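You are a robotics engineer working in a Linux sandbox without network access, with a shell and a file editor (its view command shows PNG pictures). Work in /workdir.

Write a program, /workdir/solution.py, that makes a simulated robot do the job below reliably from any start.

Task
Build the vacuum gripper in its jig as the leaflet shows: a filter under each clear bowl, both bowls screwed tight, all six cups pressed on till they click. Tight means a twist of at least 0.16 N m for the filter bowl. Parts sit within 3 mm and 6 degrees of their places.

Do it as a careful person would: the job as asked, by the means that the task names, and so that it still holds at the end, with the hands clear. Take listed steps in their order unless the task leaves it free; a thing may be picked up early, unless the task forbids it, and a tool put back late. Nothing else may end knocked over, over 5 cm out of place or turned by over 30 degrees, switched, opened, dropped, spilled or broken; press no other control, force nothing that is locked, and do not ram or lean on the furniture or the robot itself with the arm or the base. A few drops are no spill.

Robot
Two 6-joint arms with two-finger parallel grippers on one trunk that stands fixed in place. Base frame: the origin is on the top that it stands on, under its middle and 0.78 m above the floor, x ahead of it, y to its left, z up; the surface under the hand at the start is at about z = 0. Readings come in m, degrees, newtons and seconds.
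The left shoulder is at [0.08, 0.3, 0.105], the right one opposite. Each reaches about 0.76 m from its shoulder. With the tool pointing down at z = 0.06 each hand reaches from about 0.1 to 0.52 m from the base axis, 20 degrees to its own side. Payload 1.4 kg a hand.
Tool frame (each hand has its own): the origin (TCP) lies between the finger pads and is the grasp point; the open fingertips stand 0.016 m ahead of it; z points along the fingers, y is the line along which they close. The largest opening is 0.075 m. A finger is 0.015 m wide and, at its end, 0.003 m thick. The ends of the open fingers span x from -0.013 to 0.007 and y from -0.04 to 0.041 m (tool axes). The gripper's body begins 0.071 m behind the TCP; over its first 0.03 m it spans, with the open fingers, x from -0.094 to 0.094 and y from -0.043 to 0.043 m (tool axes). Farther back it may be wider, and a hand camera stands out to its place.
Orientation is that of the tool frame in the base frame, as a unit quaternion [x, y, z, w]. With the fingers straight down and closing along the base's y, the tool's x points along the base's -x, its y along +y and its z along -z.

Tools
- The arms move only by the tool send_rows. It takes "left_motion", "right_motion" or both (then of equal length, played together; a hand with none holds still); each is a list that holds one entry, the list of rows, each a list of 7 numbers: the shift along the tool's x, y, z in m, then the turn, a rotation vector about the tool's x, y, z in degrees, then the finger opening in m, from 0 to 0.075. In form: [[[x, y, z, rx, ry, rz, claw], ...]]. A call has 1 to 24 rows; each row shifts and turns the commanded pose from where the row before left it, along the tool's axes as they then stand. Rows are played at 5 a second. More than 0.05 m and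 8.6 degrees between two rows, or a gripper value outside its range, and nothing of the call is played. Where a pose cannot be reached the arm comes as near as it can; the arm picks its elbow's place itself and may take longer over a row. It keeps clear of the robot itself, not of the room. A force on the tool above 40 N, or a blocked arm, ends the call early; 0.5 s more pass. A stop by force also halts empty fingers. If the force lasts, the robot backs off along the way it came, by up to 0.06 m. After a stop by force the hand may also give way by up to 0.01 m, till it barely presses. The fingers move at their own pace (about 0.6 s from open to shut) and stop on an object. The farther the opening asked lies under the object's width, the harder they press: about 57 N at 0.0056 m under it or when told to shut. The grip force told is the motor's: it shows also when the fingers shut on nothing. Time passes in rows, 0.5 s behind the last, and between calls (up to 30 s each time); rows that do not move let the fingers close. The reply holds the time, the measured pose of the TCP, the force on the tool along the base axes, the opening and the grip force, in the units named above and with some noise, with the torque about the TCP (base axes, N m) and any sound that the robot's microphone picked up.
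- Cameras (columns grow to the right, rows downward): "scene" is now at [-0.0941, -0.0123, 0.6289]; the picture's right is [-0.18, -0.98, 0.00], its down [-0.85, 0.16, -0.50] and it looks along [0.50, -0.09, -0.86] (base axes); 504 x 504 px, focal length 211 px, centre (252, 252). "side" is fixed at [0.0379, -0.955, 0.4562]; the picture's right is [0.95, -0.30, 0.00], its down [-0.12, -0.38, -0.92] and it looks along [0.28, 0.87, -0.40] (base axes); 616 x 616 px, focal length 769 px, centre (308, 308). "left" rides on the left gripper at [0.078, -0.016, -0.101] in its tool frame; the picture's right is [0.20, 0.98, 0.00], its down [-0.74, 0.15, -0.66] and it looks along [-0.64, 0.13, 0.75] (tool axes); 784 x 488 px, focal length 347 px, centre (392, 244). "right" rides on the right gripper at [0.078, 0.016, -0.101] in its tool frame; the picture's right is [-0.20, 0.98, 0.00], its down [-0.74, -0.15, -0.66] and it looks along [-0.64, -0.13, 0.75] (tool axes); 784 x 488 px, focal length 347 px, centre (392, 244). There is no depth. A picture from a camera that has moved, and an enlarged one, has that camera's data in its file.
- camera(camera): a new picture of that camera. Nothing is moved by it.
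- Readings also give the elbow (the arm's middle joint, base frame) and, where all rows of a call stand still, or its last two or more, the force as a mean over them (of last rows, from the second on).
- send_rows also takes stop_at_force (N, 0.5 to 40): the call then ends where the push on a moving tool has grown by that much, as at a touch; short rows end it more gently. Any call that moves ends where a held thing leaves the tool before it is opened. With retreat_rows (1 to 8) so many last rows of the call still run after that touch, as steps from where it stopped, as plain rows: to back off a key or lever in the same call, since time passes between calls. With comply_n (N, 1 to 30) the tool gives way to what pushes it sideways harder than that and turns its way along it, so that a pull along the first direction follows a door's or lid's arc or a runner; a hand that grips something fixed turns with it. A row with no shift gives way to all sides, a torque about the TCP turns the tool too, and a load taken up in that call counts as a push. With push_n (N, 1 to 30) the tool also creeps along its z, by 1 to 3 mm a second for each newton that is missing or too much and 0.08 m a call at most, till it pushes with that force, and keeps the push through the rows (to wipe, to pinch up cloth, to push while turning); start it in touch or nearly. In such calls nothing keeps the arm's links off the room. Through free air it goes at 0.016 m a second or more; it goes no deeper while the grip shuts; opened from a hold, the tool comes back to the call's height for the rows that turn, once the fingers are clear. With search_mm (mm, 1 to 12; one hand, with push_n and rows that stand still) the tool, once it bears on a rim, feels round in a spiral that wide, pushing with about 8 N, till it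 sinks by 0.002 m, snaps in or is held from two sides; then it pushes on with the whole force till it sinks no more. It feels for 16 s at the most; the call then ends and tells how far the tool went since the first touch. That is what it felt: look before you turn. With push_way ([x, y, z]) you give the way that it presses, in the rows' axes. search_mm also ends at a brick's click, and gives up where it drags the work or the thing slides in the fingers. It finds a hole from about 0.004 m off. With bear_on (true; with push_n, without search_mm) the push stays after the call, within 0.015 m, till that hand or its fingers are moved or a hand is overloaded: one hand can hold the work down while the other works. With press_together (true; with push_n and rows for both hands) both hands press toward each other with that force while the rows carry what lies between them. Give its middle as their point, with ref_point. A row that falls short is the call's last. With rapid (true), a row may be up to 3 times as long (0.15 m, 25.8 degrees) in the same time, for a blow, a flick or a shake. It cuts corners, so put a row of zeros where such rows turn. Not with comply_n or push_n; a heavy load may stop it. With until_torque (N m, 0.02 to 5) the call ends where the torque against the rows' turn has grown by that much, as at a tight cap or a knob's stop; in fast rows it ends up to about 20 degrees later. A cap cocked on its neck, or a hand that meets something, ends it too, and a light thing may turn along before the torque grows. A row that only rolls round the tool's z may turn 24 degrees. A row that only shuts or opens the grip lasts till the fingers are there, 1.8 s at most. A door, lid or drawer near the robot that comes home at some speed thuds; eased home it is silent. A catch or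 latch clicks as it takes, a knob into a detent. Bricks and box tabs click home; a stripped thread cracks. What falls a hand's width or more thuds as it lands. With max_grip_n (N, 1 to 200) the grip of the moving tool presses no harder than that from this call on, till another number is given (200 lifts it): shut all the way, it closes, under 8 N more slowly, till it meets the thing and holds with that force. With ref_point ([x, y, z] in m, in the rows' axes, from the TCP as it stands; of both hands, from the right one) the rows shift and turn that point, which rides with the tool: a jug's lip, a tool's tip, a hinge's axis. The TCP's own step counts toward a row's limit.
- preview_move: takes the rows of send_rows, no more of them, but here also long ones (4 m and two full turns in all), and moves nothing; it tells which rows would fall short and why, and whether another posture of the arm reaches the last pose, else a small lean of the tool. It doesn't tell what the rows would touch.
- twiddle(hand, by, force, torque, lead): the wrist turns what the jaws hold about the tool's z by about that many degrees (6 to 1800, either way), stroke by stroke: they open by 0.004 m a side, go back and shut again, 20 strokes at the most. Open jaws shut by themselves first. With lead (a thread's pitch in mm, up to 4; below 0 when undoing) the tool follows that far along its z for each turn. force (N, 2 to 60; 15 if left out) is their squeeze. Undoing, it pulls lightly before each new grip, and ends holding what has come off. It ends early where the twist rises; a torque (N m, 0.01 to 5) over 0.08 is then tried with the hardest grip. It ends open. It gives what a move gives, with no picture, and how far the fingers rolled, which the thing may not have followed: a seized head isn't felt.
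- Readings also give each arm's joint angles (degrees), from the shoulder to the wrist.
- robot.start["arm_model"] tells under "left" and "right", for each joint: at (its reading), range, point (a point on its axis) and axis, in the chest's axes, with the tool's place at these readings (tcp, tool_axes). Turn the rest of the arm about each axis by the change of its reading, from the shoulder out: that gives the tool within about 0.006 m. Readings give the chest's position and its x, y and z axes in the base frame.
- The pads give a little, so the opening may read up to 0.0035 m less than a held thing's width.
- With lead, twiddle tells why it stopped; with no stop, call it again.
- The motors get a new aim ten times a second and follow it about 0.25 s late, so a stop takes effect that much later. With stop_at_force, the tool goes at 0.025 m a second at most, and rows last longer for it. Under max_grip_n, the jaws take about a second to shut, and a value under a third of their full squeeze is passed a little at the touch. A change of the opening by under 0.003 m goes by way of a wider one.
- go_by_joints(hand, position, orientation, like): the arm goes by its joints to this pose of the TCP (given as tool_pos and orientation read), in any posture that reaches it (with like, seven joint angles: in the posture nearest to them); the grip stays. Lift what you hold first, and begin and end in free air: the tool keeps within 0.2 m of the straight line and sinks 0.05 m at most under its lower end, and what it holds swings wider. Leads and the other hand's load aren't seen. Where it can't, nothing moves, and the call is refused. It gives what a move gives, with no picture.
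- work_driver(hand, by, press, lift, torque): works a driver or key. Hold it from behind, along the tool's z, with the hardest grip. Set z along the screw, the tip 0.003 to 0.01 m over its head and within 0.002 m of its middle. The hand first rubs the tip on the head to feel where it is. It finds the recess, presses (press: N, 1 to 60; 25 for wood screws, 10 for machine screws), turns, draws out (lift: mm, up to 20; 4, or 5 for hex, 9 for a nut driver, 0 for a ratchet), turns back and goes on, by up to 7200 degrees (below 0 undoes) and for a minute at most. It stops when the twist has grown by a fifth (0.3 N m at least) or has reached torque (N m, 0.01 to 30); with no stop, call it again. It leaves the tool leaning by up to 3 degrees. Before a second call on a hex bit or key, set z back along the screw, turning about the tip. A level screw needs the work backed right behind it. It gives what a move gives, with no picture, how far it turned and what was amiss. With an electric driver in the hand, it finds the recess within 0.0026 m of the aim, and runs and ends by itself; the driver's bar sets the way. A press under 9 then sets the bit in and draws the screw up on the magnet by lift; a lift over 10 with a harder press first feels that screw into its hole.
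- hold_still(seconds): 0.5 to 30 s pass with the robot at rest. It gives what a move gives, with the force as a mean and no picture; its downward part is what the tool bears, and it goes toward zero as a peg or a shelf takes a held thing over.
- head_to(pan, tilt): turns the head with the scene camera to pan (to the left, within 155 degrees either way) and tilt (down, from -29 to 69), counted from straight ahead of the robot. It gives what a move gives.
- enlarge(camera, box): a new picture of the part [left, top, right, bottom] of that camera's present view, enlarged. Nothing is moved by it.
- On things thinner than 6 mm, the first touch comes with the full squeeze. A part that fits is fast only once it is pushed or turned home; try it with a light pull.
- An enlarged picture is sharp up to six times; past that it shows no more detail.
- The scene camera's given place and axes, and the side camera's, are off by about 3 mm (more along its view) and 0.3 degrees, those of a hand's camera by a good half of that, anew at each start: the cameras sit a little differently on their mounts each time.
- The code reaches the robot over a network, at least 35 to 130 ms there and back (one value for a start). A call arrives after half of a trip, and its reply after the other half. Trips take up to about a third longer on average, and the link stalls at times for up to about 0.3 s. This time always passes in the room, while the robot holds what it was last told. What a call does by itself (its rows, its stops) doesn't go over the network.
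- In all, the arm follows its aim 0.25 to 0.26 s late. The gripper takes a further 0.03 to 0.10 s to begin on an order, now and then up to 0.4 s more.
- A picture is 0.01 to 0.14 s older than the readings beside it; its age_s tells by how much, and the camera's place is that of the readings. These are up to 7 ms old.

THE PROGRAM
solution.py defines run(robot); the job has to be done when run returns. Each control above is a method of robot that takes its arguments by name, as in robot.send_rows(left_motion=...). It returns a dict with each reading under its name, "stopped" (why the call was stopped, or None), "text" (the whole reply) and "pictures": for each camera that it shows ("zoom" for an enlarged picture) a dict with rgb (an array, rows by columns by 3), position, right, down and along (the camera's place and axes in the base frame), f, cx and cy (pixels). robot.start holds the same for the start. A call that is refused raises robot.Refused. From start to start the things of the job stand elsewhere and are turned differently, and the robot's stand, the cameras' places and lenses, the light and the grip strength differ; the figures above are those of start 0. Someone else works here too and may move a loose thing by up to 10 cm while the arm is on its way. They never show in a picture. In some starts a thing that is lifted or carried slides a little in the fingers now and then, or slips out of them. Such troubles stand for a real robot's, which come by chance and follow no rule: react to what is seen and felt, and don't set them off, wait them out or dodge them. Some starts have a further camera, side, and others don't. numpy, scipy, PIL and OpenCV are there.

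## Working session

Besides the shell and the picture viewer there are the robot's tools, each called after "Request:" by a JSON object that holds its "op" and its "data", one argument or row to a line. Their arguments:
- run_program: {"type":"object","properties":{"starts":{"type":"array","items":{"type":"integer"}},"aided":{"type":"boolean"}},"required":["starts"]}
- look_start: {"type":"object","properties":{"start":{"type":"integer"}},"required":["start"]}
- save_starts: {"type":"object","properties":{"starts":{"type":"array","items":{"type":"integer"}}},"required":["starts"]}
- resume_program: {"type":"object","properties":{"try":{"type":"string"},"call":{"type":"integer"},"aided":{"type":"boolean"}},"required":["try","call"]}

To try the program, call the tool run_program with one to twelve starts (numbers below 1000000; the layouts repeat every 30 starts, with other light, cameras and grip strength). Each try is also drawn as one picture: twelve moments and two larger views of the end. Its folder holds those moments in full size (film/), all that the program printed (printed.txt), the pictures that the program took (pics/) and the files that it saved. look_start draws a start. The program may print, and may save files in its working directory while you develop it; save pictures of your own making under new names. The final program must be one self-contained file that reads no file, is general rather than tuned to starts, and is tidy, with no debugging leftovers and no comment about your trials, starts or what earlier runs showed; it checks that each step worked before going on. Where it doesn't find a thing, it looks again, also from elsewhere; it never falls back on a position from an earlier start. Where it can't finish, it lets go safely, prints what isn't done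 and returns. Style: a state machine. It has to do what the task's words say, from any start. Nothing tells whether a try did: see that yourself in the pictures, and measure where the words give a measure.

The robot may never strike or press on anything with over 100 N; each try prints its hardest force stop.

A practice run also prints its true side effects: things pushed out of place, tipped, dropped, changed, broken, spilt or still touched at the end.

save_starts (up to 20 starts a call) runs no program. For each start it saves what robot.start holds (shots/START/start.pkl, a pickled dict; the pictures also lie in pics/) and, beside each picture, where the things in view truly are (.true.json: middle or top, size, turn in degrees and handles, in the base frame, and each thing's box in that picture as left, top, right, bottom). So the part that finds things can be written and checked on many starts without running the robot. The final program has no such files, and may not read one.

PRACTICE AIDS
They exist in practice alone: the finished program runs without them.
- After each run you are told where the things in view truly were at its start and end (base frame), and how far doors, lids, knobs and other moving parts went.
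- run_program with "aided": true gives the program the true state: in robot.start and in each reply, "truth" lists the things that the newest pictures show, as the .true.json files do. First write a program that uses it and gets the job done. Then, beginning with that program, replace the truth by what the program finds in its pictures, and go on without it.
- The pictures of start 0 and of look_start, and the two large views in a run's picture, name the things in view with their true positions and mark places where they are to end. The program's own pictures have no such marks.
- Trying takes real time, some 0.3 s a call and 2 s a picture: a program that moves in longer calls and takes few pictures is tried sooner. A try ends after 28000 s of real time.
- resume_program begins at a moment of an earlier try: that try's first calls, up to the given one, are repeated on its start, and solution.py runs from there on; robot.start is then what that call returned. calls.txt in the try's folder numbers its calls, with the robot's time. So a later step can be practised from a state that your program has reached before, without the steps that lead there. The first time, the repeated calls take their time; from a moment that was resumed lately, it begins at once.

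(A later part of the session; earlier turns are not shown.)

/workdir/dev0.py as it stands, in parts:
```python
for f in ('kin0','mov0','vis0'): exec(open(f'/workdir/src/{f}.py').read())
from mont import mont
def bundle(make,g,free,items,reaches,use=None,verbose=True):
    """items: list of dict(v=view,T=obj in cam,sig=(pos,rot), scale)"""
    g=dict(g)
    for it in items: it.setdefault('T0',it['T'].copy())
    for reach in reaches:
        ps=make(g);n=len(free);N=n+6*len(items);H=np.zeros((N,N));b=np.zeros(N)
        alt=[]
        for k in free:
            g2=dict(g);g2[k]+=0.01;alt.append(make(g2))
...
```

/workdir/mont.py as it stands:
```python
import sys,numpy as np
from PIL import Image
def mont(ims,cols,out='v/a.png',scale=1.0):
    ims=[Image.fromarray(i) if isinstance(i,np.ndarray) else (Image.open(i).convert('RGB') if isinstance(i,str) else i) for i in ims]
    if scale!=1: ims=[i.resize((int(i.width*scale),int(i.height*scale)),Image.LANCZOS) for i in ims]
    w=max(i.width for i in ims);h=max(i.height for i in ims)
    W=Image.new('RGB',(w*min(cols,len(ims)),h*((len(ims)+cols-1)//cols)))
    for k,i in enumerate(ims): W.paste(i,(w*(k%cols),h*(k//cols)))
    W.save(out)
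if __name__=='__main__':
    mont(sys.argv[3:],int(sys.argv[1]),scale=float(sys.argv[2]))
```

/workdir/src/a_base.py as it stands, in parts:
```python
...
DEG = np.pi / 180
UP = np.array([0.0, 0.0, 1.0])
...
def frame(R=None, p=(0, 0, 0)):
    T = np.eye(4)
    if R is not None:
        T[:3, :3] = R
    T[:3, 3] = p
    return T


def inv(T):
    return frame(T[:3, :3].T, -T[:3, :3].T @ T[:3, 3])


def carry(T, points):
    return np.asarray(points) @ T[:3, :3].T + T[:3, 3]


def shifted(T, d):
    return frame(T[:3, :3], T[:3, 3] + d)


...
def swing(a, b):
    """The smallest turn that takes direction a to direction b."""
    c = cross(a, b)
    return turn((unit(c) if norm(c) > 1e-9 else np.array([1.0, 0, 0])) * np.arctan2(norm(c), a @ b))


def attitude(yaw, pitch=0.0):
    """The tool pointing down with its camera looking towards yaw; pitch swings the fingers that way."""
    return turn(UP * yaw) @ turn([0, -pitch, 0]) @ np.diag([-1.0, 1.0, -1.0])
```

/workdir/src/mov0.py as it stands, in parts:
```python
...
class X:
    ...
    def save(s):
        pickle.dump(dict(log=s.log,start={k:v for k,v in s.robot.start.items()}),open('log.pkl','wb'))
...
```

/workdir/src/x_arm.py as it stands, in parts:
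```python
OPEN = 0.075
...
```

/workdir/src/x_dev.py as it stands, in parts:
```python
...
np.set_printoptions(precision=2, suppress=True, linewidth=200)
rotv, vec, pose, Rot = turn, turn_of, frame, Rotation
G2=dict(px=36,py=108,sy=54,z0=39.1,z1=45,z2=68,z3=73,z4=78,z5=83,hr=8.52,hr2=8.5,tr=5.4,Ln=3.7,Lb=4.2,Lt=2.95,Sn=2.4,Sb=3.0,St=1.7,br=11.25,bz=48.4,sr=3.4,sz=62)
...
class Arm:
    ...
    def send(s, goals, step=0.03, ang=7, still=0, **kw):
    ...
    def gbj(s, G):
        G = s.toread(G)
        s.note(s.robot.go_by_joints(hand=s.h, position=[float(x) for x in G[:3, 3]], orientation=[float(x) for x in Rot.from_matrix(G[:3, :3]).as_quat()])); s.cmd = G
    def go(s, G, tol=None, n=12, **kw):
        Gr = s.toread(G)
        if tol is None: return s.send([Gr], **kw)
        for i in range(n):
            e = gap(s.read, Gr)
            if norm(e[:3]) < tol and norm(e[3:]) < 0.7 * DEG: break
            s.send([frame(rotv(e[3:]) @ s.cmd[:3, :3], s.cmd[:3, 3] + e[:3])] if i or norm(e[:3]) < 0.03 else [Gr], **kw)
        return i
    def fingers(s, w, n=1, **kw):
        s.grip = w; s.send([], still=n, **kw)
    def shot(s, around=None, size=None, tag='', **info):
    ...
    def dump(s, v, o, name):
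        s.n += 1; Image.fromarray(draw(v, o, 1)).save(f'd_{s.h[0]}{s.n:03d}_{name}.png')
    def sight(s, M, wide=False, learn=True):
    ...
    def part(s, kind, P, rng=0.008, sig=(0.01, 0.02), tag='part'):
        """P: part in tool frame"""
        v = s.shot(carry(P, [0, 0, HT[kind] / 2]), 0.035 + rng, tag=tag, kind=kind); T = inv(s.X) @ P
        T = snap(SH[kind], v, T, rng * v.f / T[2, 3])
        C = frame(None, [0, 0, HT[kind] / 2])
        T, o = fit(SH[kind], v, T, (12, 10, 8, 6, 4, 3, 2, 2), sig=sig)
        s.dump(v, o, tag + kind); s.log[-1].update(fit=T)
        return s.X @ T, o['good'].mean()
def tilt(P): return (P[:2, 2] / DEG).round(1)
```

Request:
{"op": "run_program", "data": {
  "starts": [4,15,21],
  "aided": true
}}

```text
start 4: the program ran to its end; ended at 203 s after 270 calls; force stops 0; side effects: none; picture: runs/006_start4/film.png
truly, at the start (base frame, m): filter middle [0.354, 0.148, 0.023], turned -43.0 degrees; filter middle [0.425, -0.028, 0.023], turned -114.0 degrees; filter bowl middle [0.401, 0.166, 0.031], turned 14.0 degrees; filter bowl middle [0.432, -0.152, 0.031], turned 91.0 degrees; large bellows cup middle [0.375, 0.325, 0.026], turned -90.0 degrees; small bellows cup middle [0.292, 0.271, 0.026], turned 177.0 degrees; large bellows cup middle [0.375, 0.245, 0.026], turned -90.0 degrees; large bellows cup middle [0.295, 0.325, 0.026], turned -90.0 degrees; small bellows cup middle [0.363, -0.274, 0.026], turned -95.0 degrees; large bellows cup middle [0.47, -0.324, 0.016], turned -114.0 degrees; gripper leaflet middle [0.55, 0.185, 0.133], turned -90.0 degrees; letter r middle [0.641, -0.304, 0.072], turned -101.0 degrees; letter a middle [0.64, -0.364, 0.072], turned -11.0 degrees; letter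 m middle [0.561, -0.088, 0.03], turned -98.0 degrees; letter box middle [0.666, -0.383, 0.047], turned -102.0 degrees; capital letter s middle [0.692, -0.318, 0.072], turned -105.0 degrees
truly, at the end (base frame, m): filter middle [0.354, 0.148, 0.023], turned -43.0 degrees; filter middle [0.425, -0.028, 0.023], turned -114.0 degrees; filter bowl middle [0.401, 0.166, 0.031], turned 14.0 degrees; filter bowl middle [0.432, -0.152, 0.031], turned 91.0 degrees; large bellows cup middle [0.375, 0.325, 0.026], turned -90.0 degrees; small bellows cup middle [0.292, 0.271, 0.026], turned 177.0 degrees; large bellows cup middle [0.375, 0.245, 0.026], turned -90.0 degrees; large bellows cup middle [0.295, 0.325, 0.026], turned -90.0 degrees; small bellows cup middle [0.363, -0.274, 0.026], turned -95.0 degrees; large bellows cup middle [0.47, -0.324, 0.016], turned -114.0 degrees
 -0.19,  0.19]), np.int64(217))
left [0.26 0.12 0.15] (array([-0.17, -0.54,  0.08,  0.07, -0.05, -0.07]), np.int64(238))
left [0.21 0.05 0.14] (array([ 0.18,  0.3 , -0.01,  0.05,  0.13, -0.1 ]), np.int64(236))
(array([-0.67,  7.38,  3.23,  2.87, -1.52,  1.65]), np.int64(300))
right [ 0.19 -0.1   0.15] (array([-1.35,  2.1 ,  0.29,  0.04,  0.25, -0.15]), np.int64(246))
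right [ 0.34 -0.2   0.16] (array([ 1.53, -0.3 ,  0.38,  0.06, -0.45,  0.07]), np.int64(233))
right [ 0.34 -0.17  0.15] (array([-0.22,  0.32, -0.6 ,  0.05,  0.04,  0.06]), np.int64(292))
right [ 0.22 -0.17  0.16] (array([-0.06, -0.07,  0.91,  0.08, -0.04, -0.11]), np.int64(232))
right [ 0.23 -0.13  0.14] (array([ 0.32, -0.32, -0.27,  0.06,  0.04, -0.14]), np.int64(275))
right [ 0.23 -0.19  0.13] (array([-0.82,  0.57,  0.56,  0.  , -0.13,  0.19]), np.int64(234))
right [ 0.28 -0.18  0.13] (array([ 0.02, -1.13,  0.54, -0.12, -0.1 ,  0.16]), np.int64(208))
right [ 0.24 -0.29  0.13] (array([ 0.38, -0.51, -0.13,  0.12, -0.19, -0.07]), np.int64(139))
right [ 0.28 -0.14  0.16] (array([ 0.22,  0.99, -0.54,  0.19,  0.16,  0.07]), np.int64(284))
right [ 0.21 -0.08  0.13] (array([ 0.03, -0.82, -0.08, -0.13,  0.09, -0.11]), np.int64(267))
right [ 0.31 -0.09  0.15] (array([ 0.66, -0.33, -0.05, -0.02, -0.07, -0.03]), np.int64(279))
right [ 0.19 -0.01  0.13] (array([ 0.05, -0.41, -0.31, -0.05, -0.07,  0.02]), np.int64(270))
right [ 0.3  -0.14  0.13] (array([-0.2 ,  0.18,  0.13, -0.11, -0.  , -0.09]), np.int64(343))
right [ 0.19 -0.19  0.14] (array([-0.61,  0.  ,  0.61,  0.04,  0.04, -0.19]), np.int64(195))
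right [ 0.31 -0.18  0.13] (array([-0.25,  0.24, -0.07, -0.1 ,  0.02,  0.09]), np.int64(264))
right [ 0.31 -0.09  0.14] (array([ 0.1 , -0.2 ,  0.06,  0.07,  0.16,  0.05]), np.int64(472))
right [ 0.23 -0.07  0.16] (array([ 0.33, -0.44,  0.05, -0.03, -0.08, -0.17]), np.int64(286))
right [ 0.17 -0.1   0.13] (array([ 0.11, -0.09, -0.11,  0.01, -0.06, -0.03]), np.int64(203))
right [ 0.24 -0.22  0.15] (array([0.17, 0.14, 0.1 , 0.04, 0.01, 0.11]), np.int64(135))
right [ 0.21 -0.24  0.14] (array([-0.1 , -0.86,  0.11, -0.06, -0.16,  0.1 ]), np.int64(158))
right [0.31 0.03 0.14] (array([-0.8 ,  0.1 ,  0.2 , -0.26,  0.03,  0.28]), np.int64(221))
right [ 0.16 -0.13  0.14] (array([-0.29,  0.47,  0.47,  0.01, -0.08, -0.16]), np.int64(191))
right [ 0.37 -0.25  0.13] (array([-0.2 , -0.94,  0.87,  0.01,  0.08, -0.  ]), np.int64(122))
right [ 0.27 -0.03  0.13] (array([-0.7 ,  0.13,  0.01, -0.18, -0.09,  0.21]), np.int64(317))

start 15: the program ran to its end; ended at 226 s after 270 calls; force stops 0; side effects: none; picture: runs/006_start15/film.png
truly, at the start (base frame, m): filter middle [0.363, 0.034, 0.023], turned -168.0 degrees; filter middle [0.259, -0.441, 0.023], turned 111.0 degrees; filter bowl middle [0.368, -0.084, 0.031], turned 97.0 degrees; filter bowl middle [0.391, -0.237, 0.031], turned -99.0 degrees; large bellows cup middle [0.325, 0.275, 0.026], turned -90.0 degrees; small bellows cup middle [0.227, 0.202, 0.026], turned -54.0 degrees; large bellows cup middle [0.325, 0.195, 0.026], turned -90.0 degrees; large bellows cup middle [0.268, 0.267, 0.026], turned 47.0 degrees; small bellows cup middle [0.416, -0.178, 0.011], turned -77.0 degrees; large bellows cup middle [0.388, -0.381, 0.026], turned 176.0 degrees; gripper leaflet middle [0.5, 0.135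, 0.133], turned -90.0 degrees; letter r middle [0.591, -0.354, 0.072], turned -101.0 degrees; letter m middle [0.511, -0.138, 0.03], turned -98.0 degrees; letter a middle [0.59, -0.414, 0.072], turned -11.0 degrees; letter box middle [0.616, -0.433, 0.047], turned -102.0 degrees; gripper manifold middle [0.274, -0.07, 0.046], turned -90.0 degrees
truly, at the end (base frame, m): filter middle [0.363, 0.034, 0.023], turned -168.0 degrees; filter middle [0.259, -0.441, 0.023], turned 111.0 degrees; filter bowl middle [0.368, -0.084, 0.031], turned 97.0 degrees; filter bowl middle [0.391, -0.237, 0.031], turned -99.0 degrees; large bellows cup middle [0.325, 0.275, 0.026], turned -90.0 degrees; small bellows cup middle [0.227, 0.202, 0.026], turned -54.0 degrees; large bellows cup middle [0.325, 0.195, 0.026], turned -90.0 degrees; large bellows cup middle [0.268, 0.267, 0.026], turned 47.0 degrees; small bellows cup middle [0.416, -0.178, 0.011], turned -77.0 degrees; large bellows cup middle [0.388, -0.381, 0.026], turned 176.0 degrees
.06, -0.07]), np.int64(206))
left [0.19 0.02 0.13] (array([ 0.34,  0.66,  0.04, -0.05, -0.05,  0.03]), np.int64(203))
left [0.21 0.25 0.14] (array([ 0.29, -0.85, -0.54, -0.17,  0.11, -0.07]), np.int64(157))
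(array([ 2.5 , -0.15,  1.53, -2.01, -2.59,  1.38]), np.int64(313))
right [ 0.22 -0.04  0.16] (array([ 2.6 ,  0.44, -0.9 , -0.04, -0.18,  0.09]), np.int64(337))
right [ 0.23 -0.24  0.13] (array([ 3.37, -3.42,  0.38, -0.59, -0.43,  0.08]), np.int64(240))
right [ 0.22 -0.12  0.13] (array([ 0.52, -0.63, -0.1 , -0.03, -0.01, -0.13]), np.int64(333))
right [ 0.17 -0.05  0.13] (array([ 0.54,  0.43, -0.76, -0.18, -0.17, -0.03]), np.int64(273))
right [ 0.24 -0.2   0.15] (array([ 0.74,  0.74,  0.24,  0.16, -0.17,  0.03]), np.int64(220))
right [ 0.16 -0.06  0.15] (array([ 0.03, -0.07, -0.62, -0.04, -0.24, -0.11]), np.int64(206))
right [ 0.25 -0.22  0.14] (array([ 0.38,  0.74, -0.48,  0.  ,  0.05, -0.03]), np.int64(291))
right [ 0.17 -0.02  0.14] (array([-0.33,  0.25, -0.07,  0.06,  0.01,  0.03]), np.int64(198))
right [ 0.19 -0.23  0.14] (array([-0.25,  0.07,  0.43,  0.17,  0.01,  0.1 ]), np.int64(158))
right [ 0.2  -0.06  0.13] (array([-0.25, -0.03, -0.11,  0.08,  0.06,  0.05]), np.int64(395))
right [ 0.22 -0.02  0.14] (array([-0.79,  0.25,  0.1 ,  0.04, -0.11,  0.21]), np.int64(392))
right [ 0.19 -0.24  0.14] (array([-0.46,  0.29,  0.22,  0.09, -0.1 ,  0.07]), np.int64(235))
right [ 0.31 -0.23  0.13] (array([ 0.44, -0.56,  0.07,  0.04, -0.12,  0.05]), np.int64(262))
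right [0.22 0.01 0.13] (array([ 0.41,  0.21,  0.11,  0.2 , -0.11, -0.1 ]), np.int64(331))
right [ 0.18 -0.14  0.14] (array([-0.47,  0.41, -0.26, -0.01, -0.13,  0.06]), np.int64(285))
right [ 0.26 -0.01  0.13] (array([ 1.26, -0.31, -0.08, -0.22,  0.19,  0.11]), np.int64(245))
right [ 0.17 -0.03  0.15] (array([ 0.65, -0.4 ,  0.07, -0.02, -0.22, -0.13]), np.int64(268))
right [ 0.28 -0.    0.13] (array([-0.84, -0.01,  0.1 , -0.05,  0.09,  0.05]), np.int64(191))
right [ 0.35 -0.28  0.15] (array([ 0.16, -0.75, -0.45,  0.12,  0.21,  0.01]), np.int64(166))
right [ 0.26 -0.17  0.14] (array([ 0.35,  0.24,  0.06, -0.1 , -0.01,  0.1 ]), np.int64(319))
right [0.15 0.05 0.13] (array([-0.04,  0.47, -0.18, -0.03, -0.09, -0.09]), np.int64(202))
right [ 0.26 -0.31  0.14] (array([-0.17, -0.74, -0.25,  0.08,  0.03, -0.03]), np.int64(225))
right [ 0.31 -0.02  0.14] (array([-0.67,  0.45,  0.44, -0.32,  0.13, -0.02]), np.int64(141))
right [ 0.24 -0.06  0.16] (array([-0.43,  0.27, -0.19, -0.18,  0.14,  0.06]), np.int64(230))

start 21: the program ran to its end; ended at 219 s after 270 calls; force stops 0; side effects: none; picture: runs/006_start21/film.png
truly, at the start (base frame, m): filter middle [0.474, -0.245, 0.009], turned 90.0 degrees; filter middle [0.265, -0.456, 0.023], turned -74.0 degrees; filter bowl middle [0.215, -0.105, 0.031], turned -146.0 degrees; filter bowl middle [0.389, -0.393, 0.031], turned 169.0 degrees; large bellows cup middle [0.375, 0.225, 0.026], turned -90.0 degrees; small bellows cup middle [0.262, 0.23, 0.026], turned -16.0 degrees; large bellows cup middle [0.375, 0.145, 0.026], turned -90.0 degrees; large bellows cup middle [0.242, 0.171, 0.026], turned -31.0 degrees; small bellows cup middle [0.282, -0.507, 0.026], turned 45.0 degrees; large bellows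 cup middle [0.474, -0.192, 0.017], turned -14.0 degrees; gripper manifold middle [0.324, -0.12, 0.046], turned -90.0 degrees; letter m middle [0.561, -0.188, 0.03], turned -98.0 degrees; gripper kit board middle [0.315, -0.12, 0.016], turned -90.0 degrees; gripper leaflet middle [0.55, 0.085, 0.133], turned -90.0 degrees; letter r middle [0.641, -0.404, 0.072], turned -101.0 degrees; letter a middle [0.64, -0.464, 0.072], turned -11.0 degrees
truly, at the end (base frame, m): filter middle [0.474, -0.245, 0.009], turned 90.0 degrees; filter middle [0.265, -0.456, 0.023], turned -74.0 degrees; filter bowl middle [0.215, -0.105, 0.031], turned -146.0 degrees; filter bowl middle [0.389, -0.393, 0.031], turned 169.0 degrees; large bellows cup middle [0.375, 0.225, 0.026], turned -90.0 degrees; small bellows cup middle [0.262, 0.23, 0.026], turned -16.0 degrees; large bellows cup middle [0.375, 0.145, 0.026], turned -90.0 degrees; large bellows cup middle [0.242, 0.171, 0.026], turned -31.0 degrees; small bellows cup middle [0.282, -0.507, 0.026], turned 45.0 degrees; large bellows cup middle [0.474, -0.192, 0.017], turned -14.0 degrees
, -0.04]), np.int64(222))
left [ 0.18 -0.01  0.15] (array([ 1.18,  0.53, -0.2 ,  0.13, -0.  ,  0.29]), np.int64(201))
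left [0.16 0.13 0.16] (array([ 0.83,  0.2 ,  0.08, -0.08, -0.16,  0.09]), np.int64(129))
(array([0.41, 3.56, 1.95, 2.74, 0.41, 0.39]), np.int64(313))
right [ 0.27 -0.35  0.15] (array([ 0.78, -2.3 ,  1.83,  0.05, -0.4 , -0.02]), np.int64(209))
right [ 0.22 -0.27  0.16] (array([-0.59,  0.36, -1.04, -0.  , -0.01, -0.05]), np.int64(220))
right [ 0.23 -0.23  0.14] (array([-0.35,  0.31, -0.77, -0.02,  0.05, -0.01]), np.int64(269))
right [ 0.22 -0.09  0.16] (array([ 1.87, -0.04, -1.04,  0.01, -0.15, -0.02]), np.int64(243))
right [ 0.23 -0.29  0.13] (array([-0.12,  0.6 , -0.2 ,  0.02,  0.01,  0.04]), np.int64(220))
right [ 0.36 -0.07  0.14] (array([-1.83,  1.18, -0.2 , -0.  ,  0.19,  0.18]), np.int64(204))
right [ 0.24 -0.12  0.15] (array([-1.05, -0.74, -0.99, -0.11, -0.02,  0.05]), np.int64(265))
right [ 0.2  -0.07  0.15] (array([-0.13, -0.11, -0.3 , -0.01, -0.14, -0.06]), np.int64(247))
right [ 0.28 -0.28  0.13] (array([-1.02, -0.28, -1.08,  0.04,  0.13,  0.05]), np.int64(215))
right [ 0.19 -0.11  0.15] (array([ 0.59,  0.19,  0.08,  0.17, -0.12, -0.04]), np.int64(202))
right [ 0.24 -0.39  0.13] (array([-0.01,  0.38, -0.75,  0.16, -0.22,  0.02]), np.int64(129))
right [ 0.28 -0.24  0.16] (array([-0.38,  0.17,  0.03,  0.09,  0.09, -0.11]), np.int64(287))
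right [ 0.21 -0.18  0.13] (array([ 0.26, -0.08, -0.13, -0.02,  0.08, -0.03]), np.int64(254))
right [ 0.22 -0.01  0.13] (array([ 1.19,  0.04,  0.47,  0.02, -0.37, -0.22]), np.int64(191))
right [ 0.31 -0.19  0.15] (array([-0.24,  0.96,  0.28, -0.04,  0.26,  0.08]), np.int64(293))
right [ 0.19 -0.11  0.13] (array([-0.41, -0.16, -0.12, -0.  , -0.05,  0.02]), np.int64(271))
right [ 0.3  -0.24  0.13] (array([ 0.32,  0.66,  0.44, -0.08, -0.05,  0.15]), np.int64(318))
right [ 0.38 -0.14  0.13] (array([ 1.11, -0.6 , -0.24,  0.3 , -0.07, -0.06]), np.int64(265))
right [ 0.29 -0.06  0.15] (array([-1.34,  0.77, -0.35, -0.26,  0.25,  0.2 ]), np.int64(231))
right [ 0.19 -0.29  0.14] (array([-0.82,  0.04,  0.46, -0.07, -0.06, -0.06]), np.int64(196))
right [ 0.31 -0.28  0.13] (array([ 0.07,  0.56,  0.25, -0.04, -0.11,  0.17]), np.int64(245))
right [ 0.22 -0.04  0.13] (array([ 0.25, -0.03,  0.18,  0.03, -0.12, -0.03]), np.int64(269))
right [ 0.31 -0.19  0.14] (array([-0.09,  0.05,  0.1 ,  0.06,  0.18,  0.08]), np.int64(456))
right [ 0.23 -0.17  0.16] (array([ 0.06, -0.62,  0.08, -0.03, -0.09, -0.08]), np.int64(266))
```

```bash
cd /workdir; cat > dev1.py <<'EOF'
for f in ('a_base','vis0','x_arm','x_dev'): exec(open(f'/workdir/src/{f}.py').read())
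from mont import mont
_s=open('/workdir/dev0.py').read();exec(_s[_s.index('def bundle'):])
def dec(p): return {**p,'rgb':cv2.imdecode(p['rgb'],-1)}
EOF
cat > t9.py <<'EOF'
from dev1 import *
import matplotlib
EOF
python3 t9.py 2>&1 | tail -1
cat > t9.py <<'EOF'
from dev1 import *
W=np.full((900,1500,3),255,np.uint8)
for r,s in enumerate((4,15,21)):
    D=pickle.load(open(f'runs/006_start{s}/log.pkl','rb'))
    for hi,h in enumerate(('left','right')):
        F=[f for f in D['fr'] if f[0]==h];c=np.array([f[1] for f in F])/DEG;q=np.array([f[2] for f in F])/DEG
        lag=(c-q)[1:];dq=np.diff(q,axis=0)
        print(s,h,'lag+',np.array([np.median(lag[dq[:,j]>0.12,j]) for j in range(6)]),'lag-',np.array([np.median(lag[dq[:,j]<-0.12,j]) for j in range(6)]),'max',lag.max(0),'min',lag.min(0))
        for j in range(6):
            x0,y0=125+250*j,75+150*(2*r+hi);cv2.line(W,(x0-120,y0),(x0+120,y0),(200,200,200));cv2.line(W,(x0,y0-70),(x0,y0+70),(200,200,200))
            pre=(c[1:]-q[:-1])[:,j]
            for a,b in zip(pre,dq[:,j]): cv2.circle(W,(int(x0+a*80),int(y0-b*60)),2,(0,0,200),-1)
Image.fromarray(W).save('v/a.png')
D=pickle.load(open(f'runs/006_start15/log.pkl','rb'))
ims=[dec(t)['rgb'] for t in D['tiles']][1:]
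for s in (4,21): ims+=[dec(t)['rgb'] for t in pickle.load(open(f'runs/006_start{s}/log.pkl','rb'))['tiles']][3:4]
mont(ims,3,'v/b.png')
mont([dec(l['pic'])['rgb'] for l in D['log']['right'] if l['tag']=='fing'][:3],3,'v/c.png',0.66)
EOF
python3 t9.py
```

```text
ModuleNotFoundError: No module named 'matplotlib'
4 left lag+ [0.15 0.37 0.21 0.23 0.06 0.09] lag- [-0.16 -0.68 -0.45 -0.2  -0.27 -0.26] max [0.34 0.74 0.7  0.62 0.5  0.46] min [-0.38 -0.95 -0.86 -0.45 -0.48 -0.55]
4 right lag+ [0.19 0.47 0.31 0.26 0.19 0.3 ] lag- [-0.16 -0.54 -0.5  -0.2  -0.23 -0.29] max [0.37 0.6  0.67 0.48 0.5  0.59] min [-0.33 -0.71 -0.82 -0.59 -0.45 -0.6 ]
15 left lag+ [0.12 0.52 0.48 0.15 0.25 0.35] lag- [-0.06 -0.66 -0.46 -0.37 -0.24 -0.18] max [0.56 0.88 1.09 0.75 0.37 0.78] min [-0.38 -0.9  -1.15 -0.98 -0.54 -0.58]
15 right lag+ [0.04 0.42 0.08 0.25 0.07 0.13] lag- [-0.2  -0.16 -0.65 -0.1  -0.15 -0.18] max [0.5  0.83 0.5  0.79 0.56 0.73] min [-0.39 -0.46 -0.79 -0.37 -0.52 -0.62]
21 left lag+ [0.14 0.74 0.2  0.15 0.17 0.31] lag- [-0.05 -0.68 -0.51 -0.11 -0.2  -0.32] max [0.3  0.93 0.85 0.67 0.37 0.69] min [-0.31 -0.94 -1.12 -0.65 -0.55 -0.45]
21 right lag+ [0.13 0.31 0.32 0.29 0.16 0.1 ] lag- [-0.21 -0.35 -0.59 -0.22 -0.2  -0.28] max [0.4  0.58 0.59 0.56 0.3  0.49] min [-0.44 -0.64 -0.7  -0.56 -0.54 -0.53]
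```

View /workdir/v/a.png

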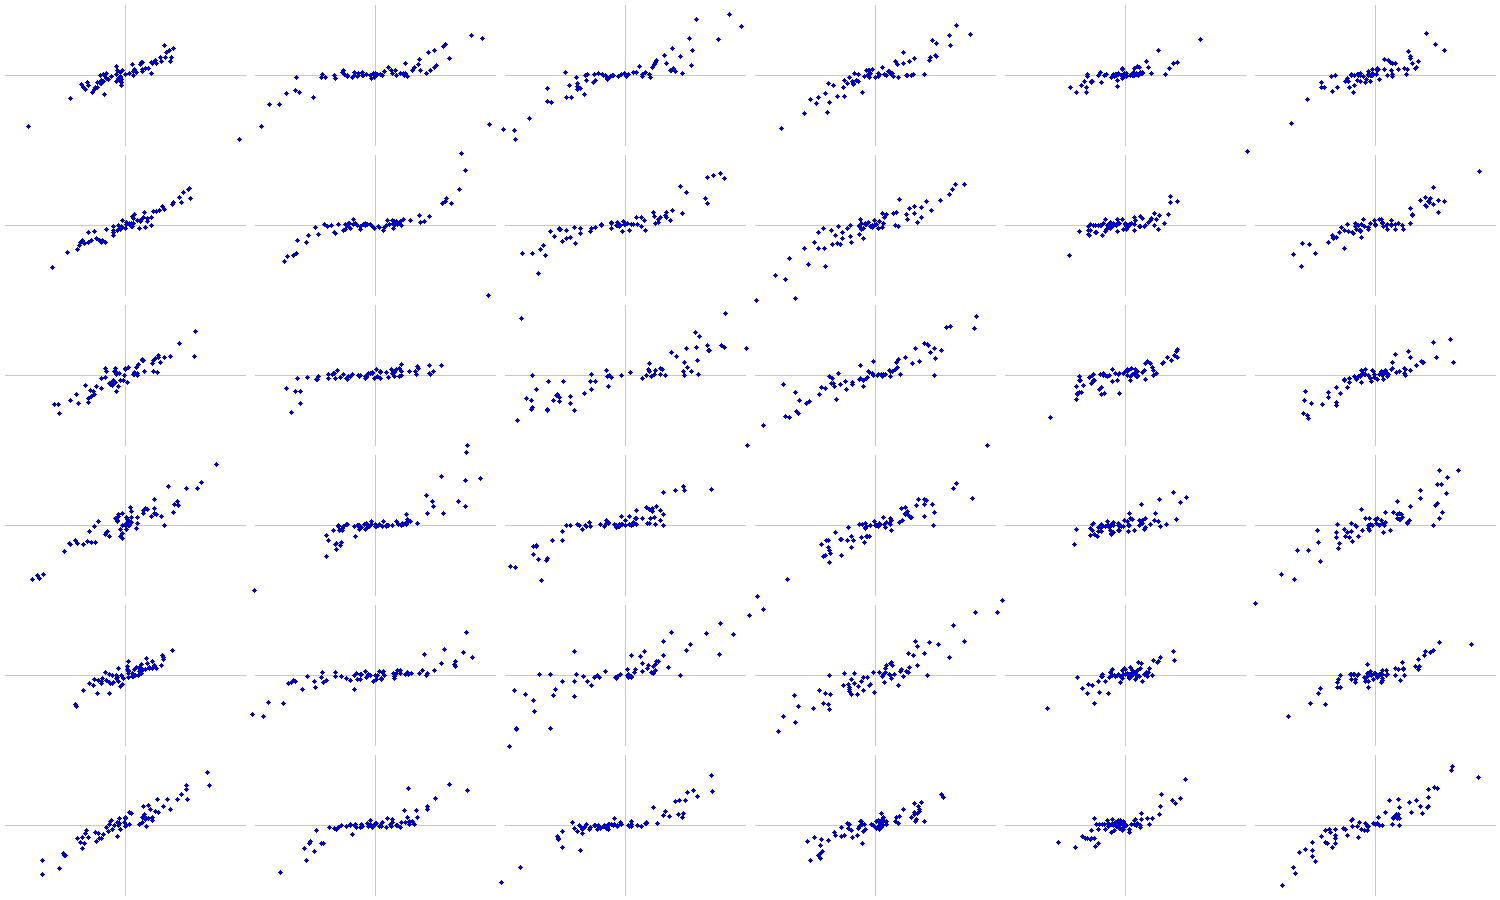

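View /workdir/v/b.png

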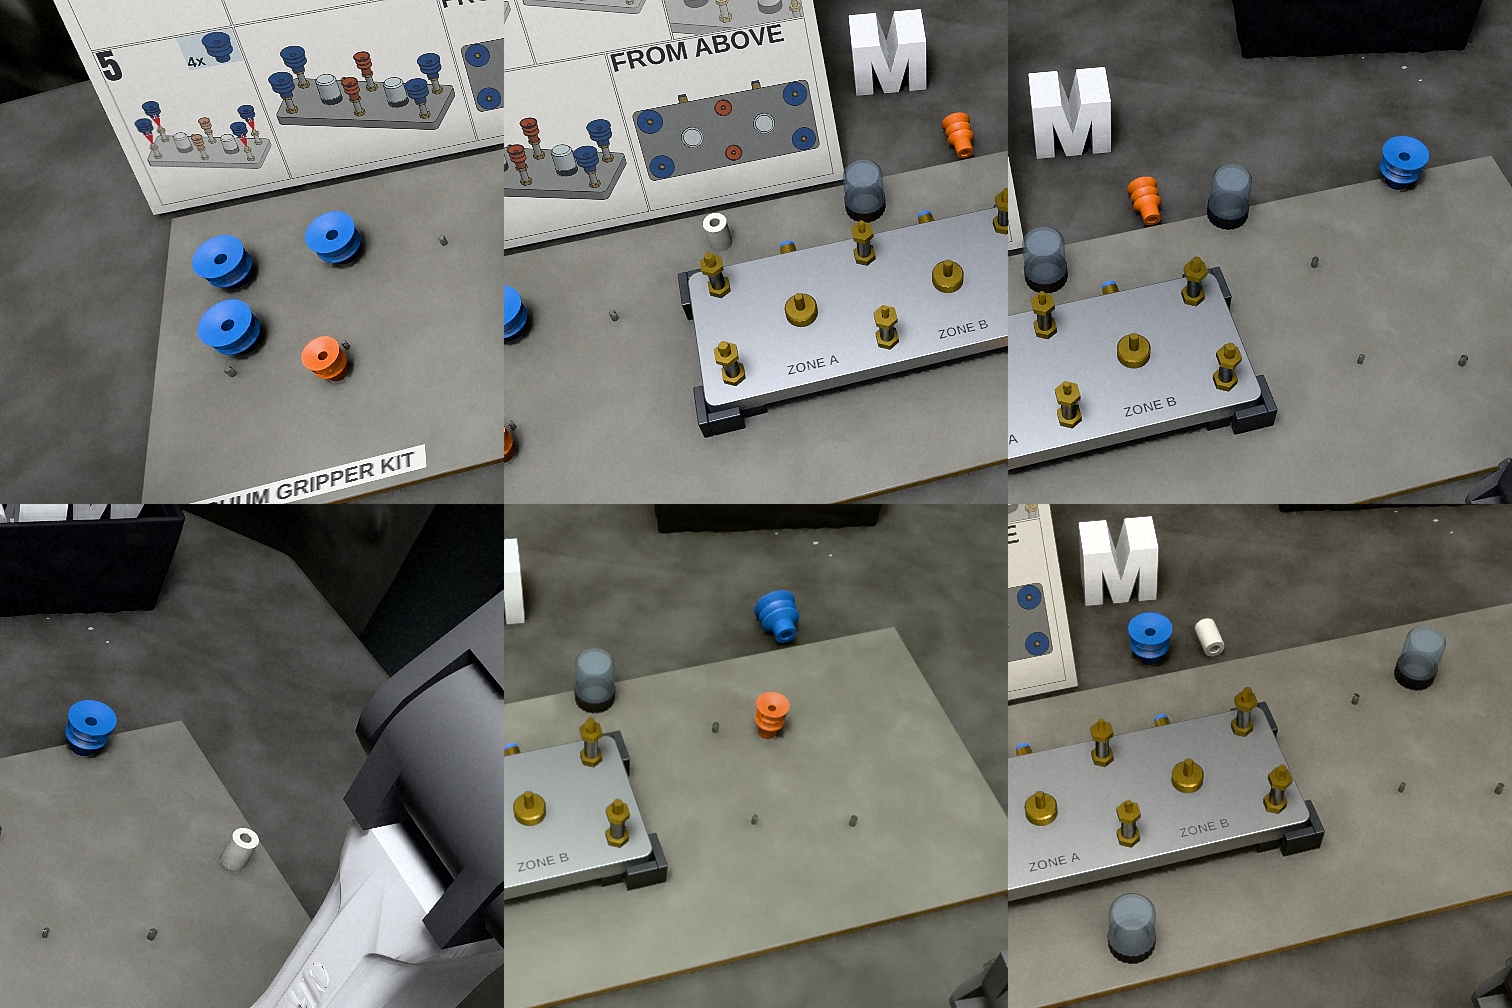

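View /workdir/v/c.png

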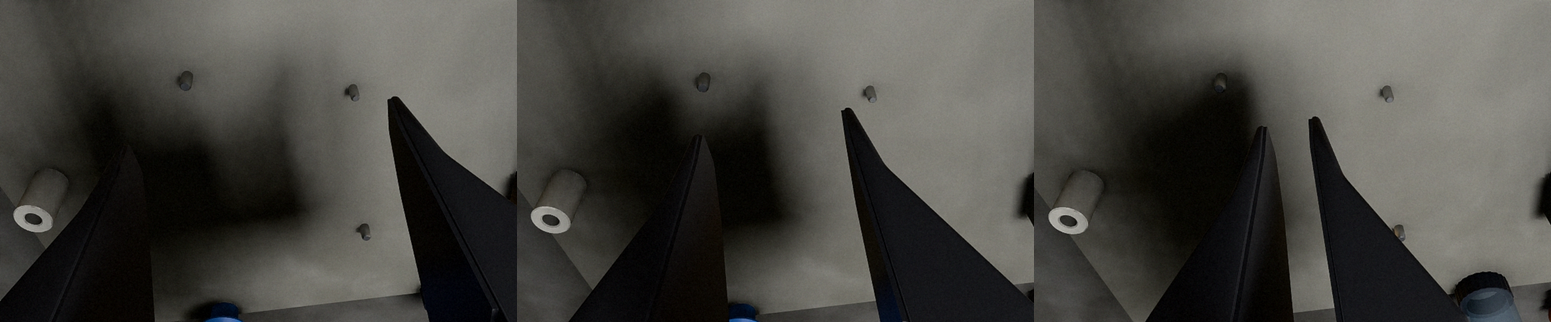

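```bash
cd /workdir; python3 - <<'EOF'
s=open('src/x_dev.py').read()
s=s.replace("rotv, vec, pose, Rot =","""_LOG = open('log.txt', 'a') if 'runs' in os.getcwd() else None
_print = print
def print(*a):
    _print(*a, file=_LOG, flush=True)
rotv, vec, pose, Rot =""")
s+='''
def things(r):
    tr = r['truth']; return tr['things'] if isinstance(tr, dict) else tr
NAME = dict(L='large bellows cup', S='small bellows cup', B='filter bowl', F='filter')
WID = dict(L=0.0357, S=0.0248, B=0.0309, F=0.018)
GZ = dict(L=0.028, S=0.028, B=0.031, F=0.024)
def calibrate(a, M):
    sg = 1 if a.h == 'left' else -1
    for dx, dy, z, yaw, pit in ((-0.05, 0.1, 0.15, 35, 15), (-0.12, 0.05, 0.14, 10, 10), (0, 0.15, 0.13, 85, 5), (-0.03, 0.04, 0.125, 50, 10)):
        a.local = np.eye(4); a.gbj(frame(attitude(-sg * yaw * DEG, pit * DEG), M[:3, 3] + [dx, sg * dy, z])); print('cal', a.sight(M, True))
def pick(a, kind, p, yaw, pitch=0, force=None, gz=None):
    a.local = np.eye(4)
    P = frame(None, p); R = attitude(yaw * DEG, pitch * DEG); gz = gz or GZ[kind]
    G = frame(R, P[:3, 3] + [0, 0, gz] + R[:, 0] * 0.003)
    a.grip = min(OPEN, WID[kind] + 0.03)
    a.go(shifted(G, [0, 0, 0.1])); a.go(shifted(G, [0, 0, 0.032]), 0.002)
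    Pt, q = a.part(kind, inv(a.T) @ P); P2 = a.T @ Pt
    print('seen', kind, (P2[:3, 3] - P[:3, 3]) * 1000, tilt(P2), q)
    G = shifted(G, P2[:3, 3] - P[:3, 3]); P = frame(None, P2[:3, 3])
    a.go(shifted(G, [0, 0, 0.012]), 0.001); n = a.go(G, 0.0007)
    Pt, q = a.part(kind, inv(a.T) @ P, 0.003); P2 = a.T @ Pt
    print('pre', n, (P2[:3, 3] - P[:3, 3]) * 1000, tilt(P2), q, 'in tool', carry(Pt, [0, 0, gz]) * 1000)
    a.fingers(0.0, 3, **({'max_grip_n': force} if force else {})); a.fingers(0.0, 3)
    print('grip', a.w, a.gf, a.F)
    a.go(shifted(G, [0, 0, 0.02]), step=0.01)
    Pt, q = a.part(kind, Pt, 0.003, sig=(0.01, 0.1), tag='held'); print('held', carry(Pt, [0, 0, gz]) * 1000, tilt(a.T @ Pt), q)
    a.go(shifted(G, [0, 0, 0.1]))
    return Pt
def over(a, kind, Pt, M, seat, z, yaw):
    """hand pose that holds the part upright over the seat"""
    R = swing(attitude(yaw * DEG) @ Pt[:3, 2], UP) @ attitude(yaw * DEG)
    return frame(R, carry(M, [*seat, z]) - R @ Pt[:3, 3])
def where(a, Pt, M, seat):
    P = inv(M) @ a.T @ Pt
    return f'{(P[:3, 3] - [*seat, 0]) * 1000} tilt {tilt(P)}'
def approach(a, kind, Pt, M, seat, z, yaw):
    G = over(a, kind, Pt, M, seat, max(z + 0.008, 0.092), yaw); a.go(G, 0.002)
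    print('sight', a.sight(M))
    Pt, q = a.part(kind, Pt, 0.003, sig=(0.01, 0.1), tag='held'); print('held', carry(Pt, [0, 0, GZ[kind]]) * 1000, tilt(a.T @ Pt), q)
    n = a.go(over(a, kind, Pt, M, seat, z + 0.003, yaw), 0.0006); print('sight', n, a.sight(M), where(a, Pt, M, seat))
    n = a.go(over(a, kind, Pt, M, seat, z + 0.002, yaw), 0.0006); print(n, where(a, Pt, M, seat), a.F)
    return Pt
def sink(a, Pt, M, seat, n, step=0.0015, fmax=25):
    F0 = a.F.copy()
    for i in range(n):
        P = inv(M) @ a.T @ Pt; e = np.array([*seat, 0]) - P[:3, 3]; e[2] = -step; e[:2] *= 0.6
        a.send([shifted(a.cmd, e)], still=2); print(f'  {a.r["time_s"]}', where(a, Pt, M, seat), 'F', a.F, 'lag', (a.cmd[:3, 3] - a.read[:3, 3]) * 1000, a.w)
        if a.F[2] - F0[2] > fmax: break
def leave(a, kind):
    a.fingers(WID[kind] + 0.02, 3); a.cmd = a.read.copy() if False else a.cmd
    a.go(shifted(a.T, [0, 0, 0.035]), step=0.015); a.shot(tag='left')
'''
open('src/x_dev.py','w').write(s)
EOF
cat > src/e4.py <<'EOF'
def run(robot):
    M = frame(None, [0.32, -0.07, 0]); a = Arm(robot, 'right')
    try:
        calibrate(a, M)
        seat = (0, -0.054)
        Pt = pick(a, 'F', [0.311, -0.242, 0.009], 10)
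        Pt = approach(a, 'F', Pt, M, seat, 0.062, 35); sink(a, Pt, M, seat, 18, fmax=15)
        print(a.part('F', Pt, 0.003, sig=(0.01, 0.1), tag='seated')[0][:3, 3] * 1000, Pt[:3, 3] * 1000); leave(a, 'F'); a.go(frame(attitude(0.5, 0.2), [0.3, -0.2, 0.14]))
        for kind, p, seat in (('S', [0.317, -0.372, 0.009], (-0.036, 0)), ('L', [0.398, -0.447, 0.009], (-0.036, -0.108))):
            Pt = pick(a, kind, p, -15)
            a.go(frame(attitude(0.5, 0.1), [0.28, -0.2, 0.145]))
            Pt = approach(a, kind, Pt, M, seat, 0.083, 45); sink(a, Pt, M, seat, 24, fmax=28)
            print(a.part(kind, Pt, 0.006, sig=(0.01, 0.1), tag='seated')[0][:3, 3] * 1000, Pt[:3, 3] * 1000); leave(a, kind); a.go(frame(attitude(0.5, 0.2), [0.28, -0.2, 0.15]))
    finally:
        pickle.dump(dict(log=a.log, X=a.X, flaws=a.k.flaws, doubt=a.k.doubt), open('log.pkl', 'wb'))
EOF
cat src/a_base.py src/vis0.py src/x_arm.py src/x_dev.py src/e4.py > solution.py; python3 -c "import solution"
```

```text
(no output)
```

Request:
{"op": "run_program", "data": {
  "starts": [28]
}}

```text
start 28: the program crashed; ended at 145 s after 154 calls; force stops 0; side effects: vac cup is still touched; picture: runs/007_start28/film.png
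truly, at the start (base frame, m): filter middle [0.266, 0.095, 0.023], turned -59.0 degrees; filter middle [0.311, -0.242, 0.023], turned -128.0 degrees; filter bowl middle [0.239, 0.275, 0.031], turned 147.0 degrees; filter bowl middle [0.42, -0.338, 0.031], turned -121.0 degrees; large bellows cup middle [0.375, 0.275, 0.026], turned -90.0 degrees; small bellows cup middle [0.243, 0.222, 0.026], turned 176.0 degrees; large bellows cup middle [0.375, 0.195, 0.026], turned -90.0 degrees; large bellows cup middle [0.295, 0.275, 0.026], turned -90.0 degrees; small bellows cup middle [0.317, -0.372, 0.026], turned -33.0 degrees; large bellows cup middle [0.398, -0.447, 0.026], turned -173.0 degrees; gripper leaflet middle [0.55, 0.135, 0.133], turned -90.0 degrees; letter m middle [0.561, -0.138, 0.03], turned -98.0 degrees; letter r middle [0.641, -0.354, 0.072], turned -101.0 degrees; gripper manifold middle [0.324, -0.07, 0.046], turned -90.0 degrees; gripper kit board middle [0.315, -0.07, 0.016], turned -90.0 degrees; capital letter s middle [0.692, -0.368, 0.072], turned -105.0 degrees
truly, at the end (base frame, m): filter middle [0.266, 0.095, 0.023], turned -59.0 degrees; filter middle [0.314, -0.124, 0.063], turned -105.0 degrees; filter bowl middle [0.239, 0.275, 0.031], turned 147.0 degrees; filter bowl middle [0.42, -0.338, 0.031], turned -121.0 degrees; large bellows cup middle [0.375, 0.275, 0.026], turned -90.0 degrees; small bellows cup middle [0.243, 0.222, 0.026], turned 177.0 degrees; large bellows cup middle [0.375, 0.195, 0.026], turned -90.0 degrees; large bellows cup middle [0.295, 0.275, 0.026], turned -90.0 degrees; small bellows cup middle [0.279, -0.07, 0.09], turned 28.0 degrees; large bellows cup middle [0.396, -0.448, 0.04], turned -173.0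 degrees; gripper leaflet middle [0.55, 0.135, 0.133], turned -90.0 degrees; letter a middle [0.64, -0.414, 0.072], turned -11.0 degrees; letter r middle [0.641, -0.354, 0.072], turned -101.0 degrees; letter w middle [0.659, -0.484, 0.072], turned -101.0 degrees; letter box middle [0.666, -0.433, 0.047], turned -102.0 degrees; capital letter s middle [0.692, -0.368, 0.072], turned -105.0 degrees
Traceback (most recent call last):
  File "solution.py", line 465, in run
    Pt = pick(a, kind, p, -15)
  File "solution.py", line 431, in pick
    a.go(shifted(G, [0, 0, 0.1]))
    ~~~~^^^^^^^^^^^^^^^^^^^^^^^^^
  File "solution.py", line 366, in go
    Gr = s.toread(G)
  File "solution.py", line 346, in toread
    if q is None: raise RuntimeError('unreachable')
                  ^^^^^^^^^^^^^^^^^^^^^^^^^^^^^^^^^
RuntimeError: unreachable
```

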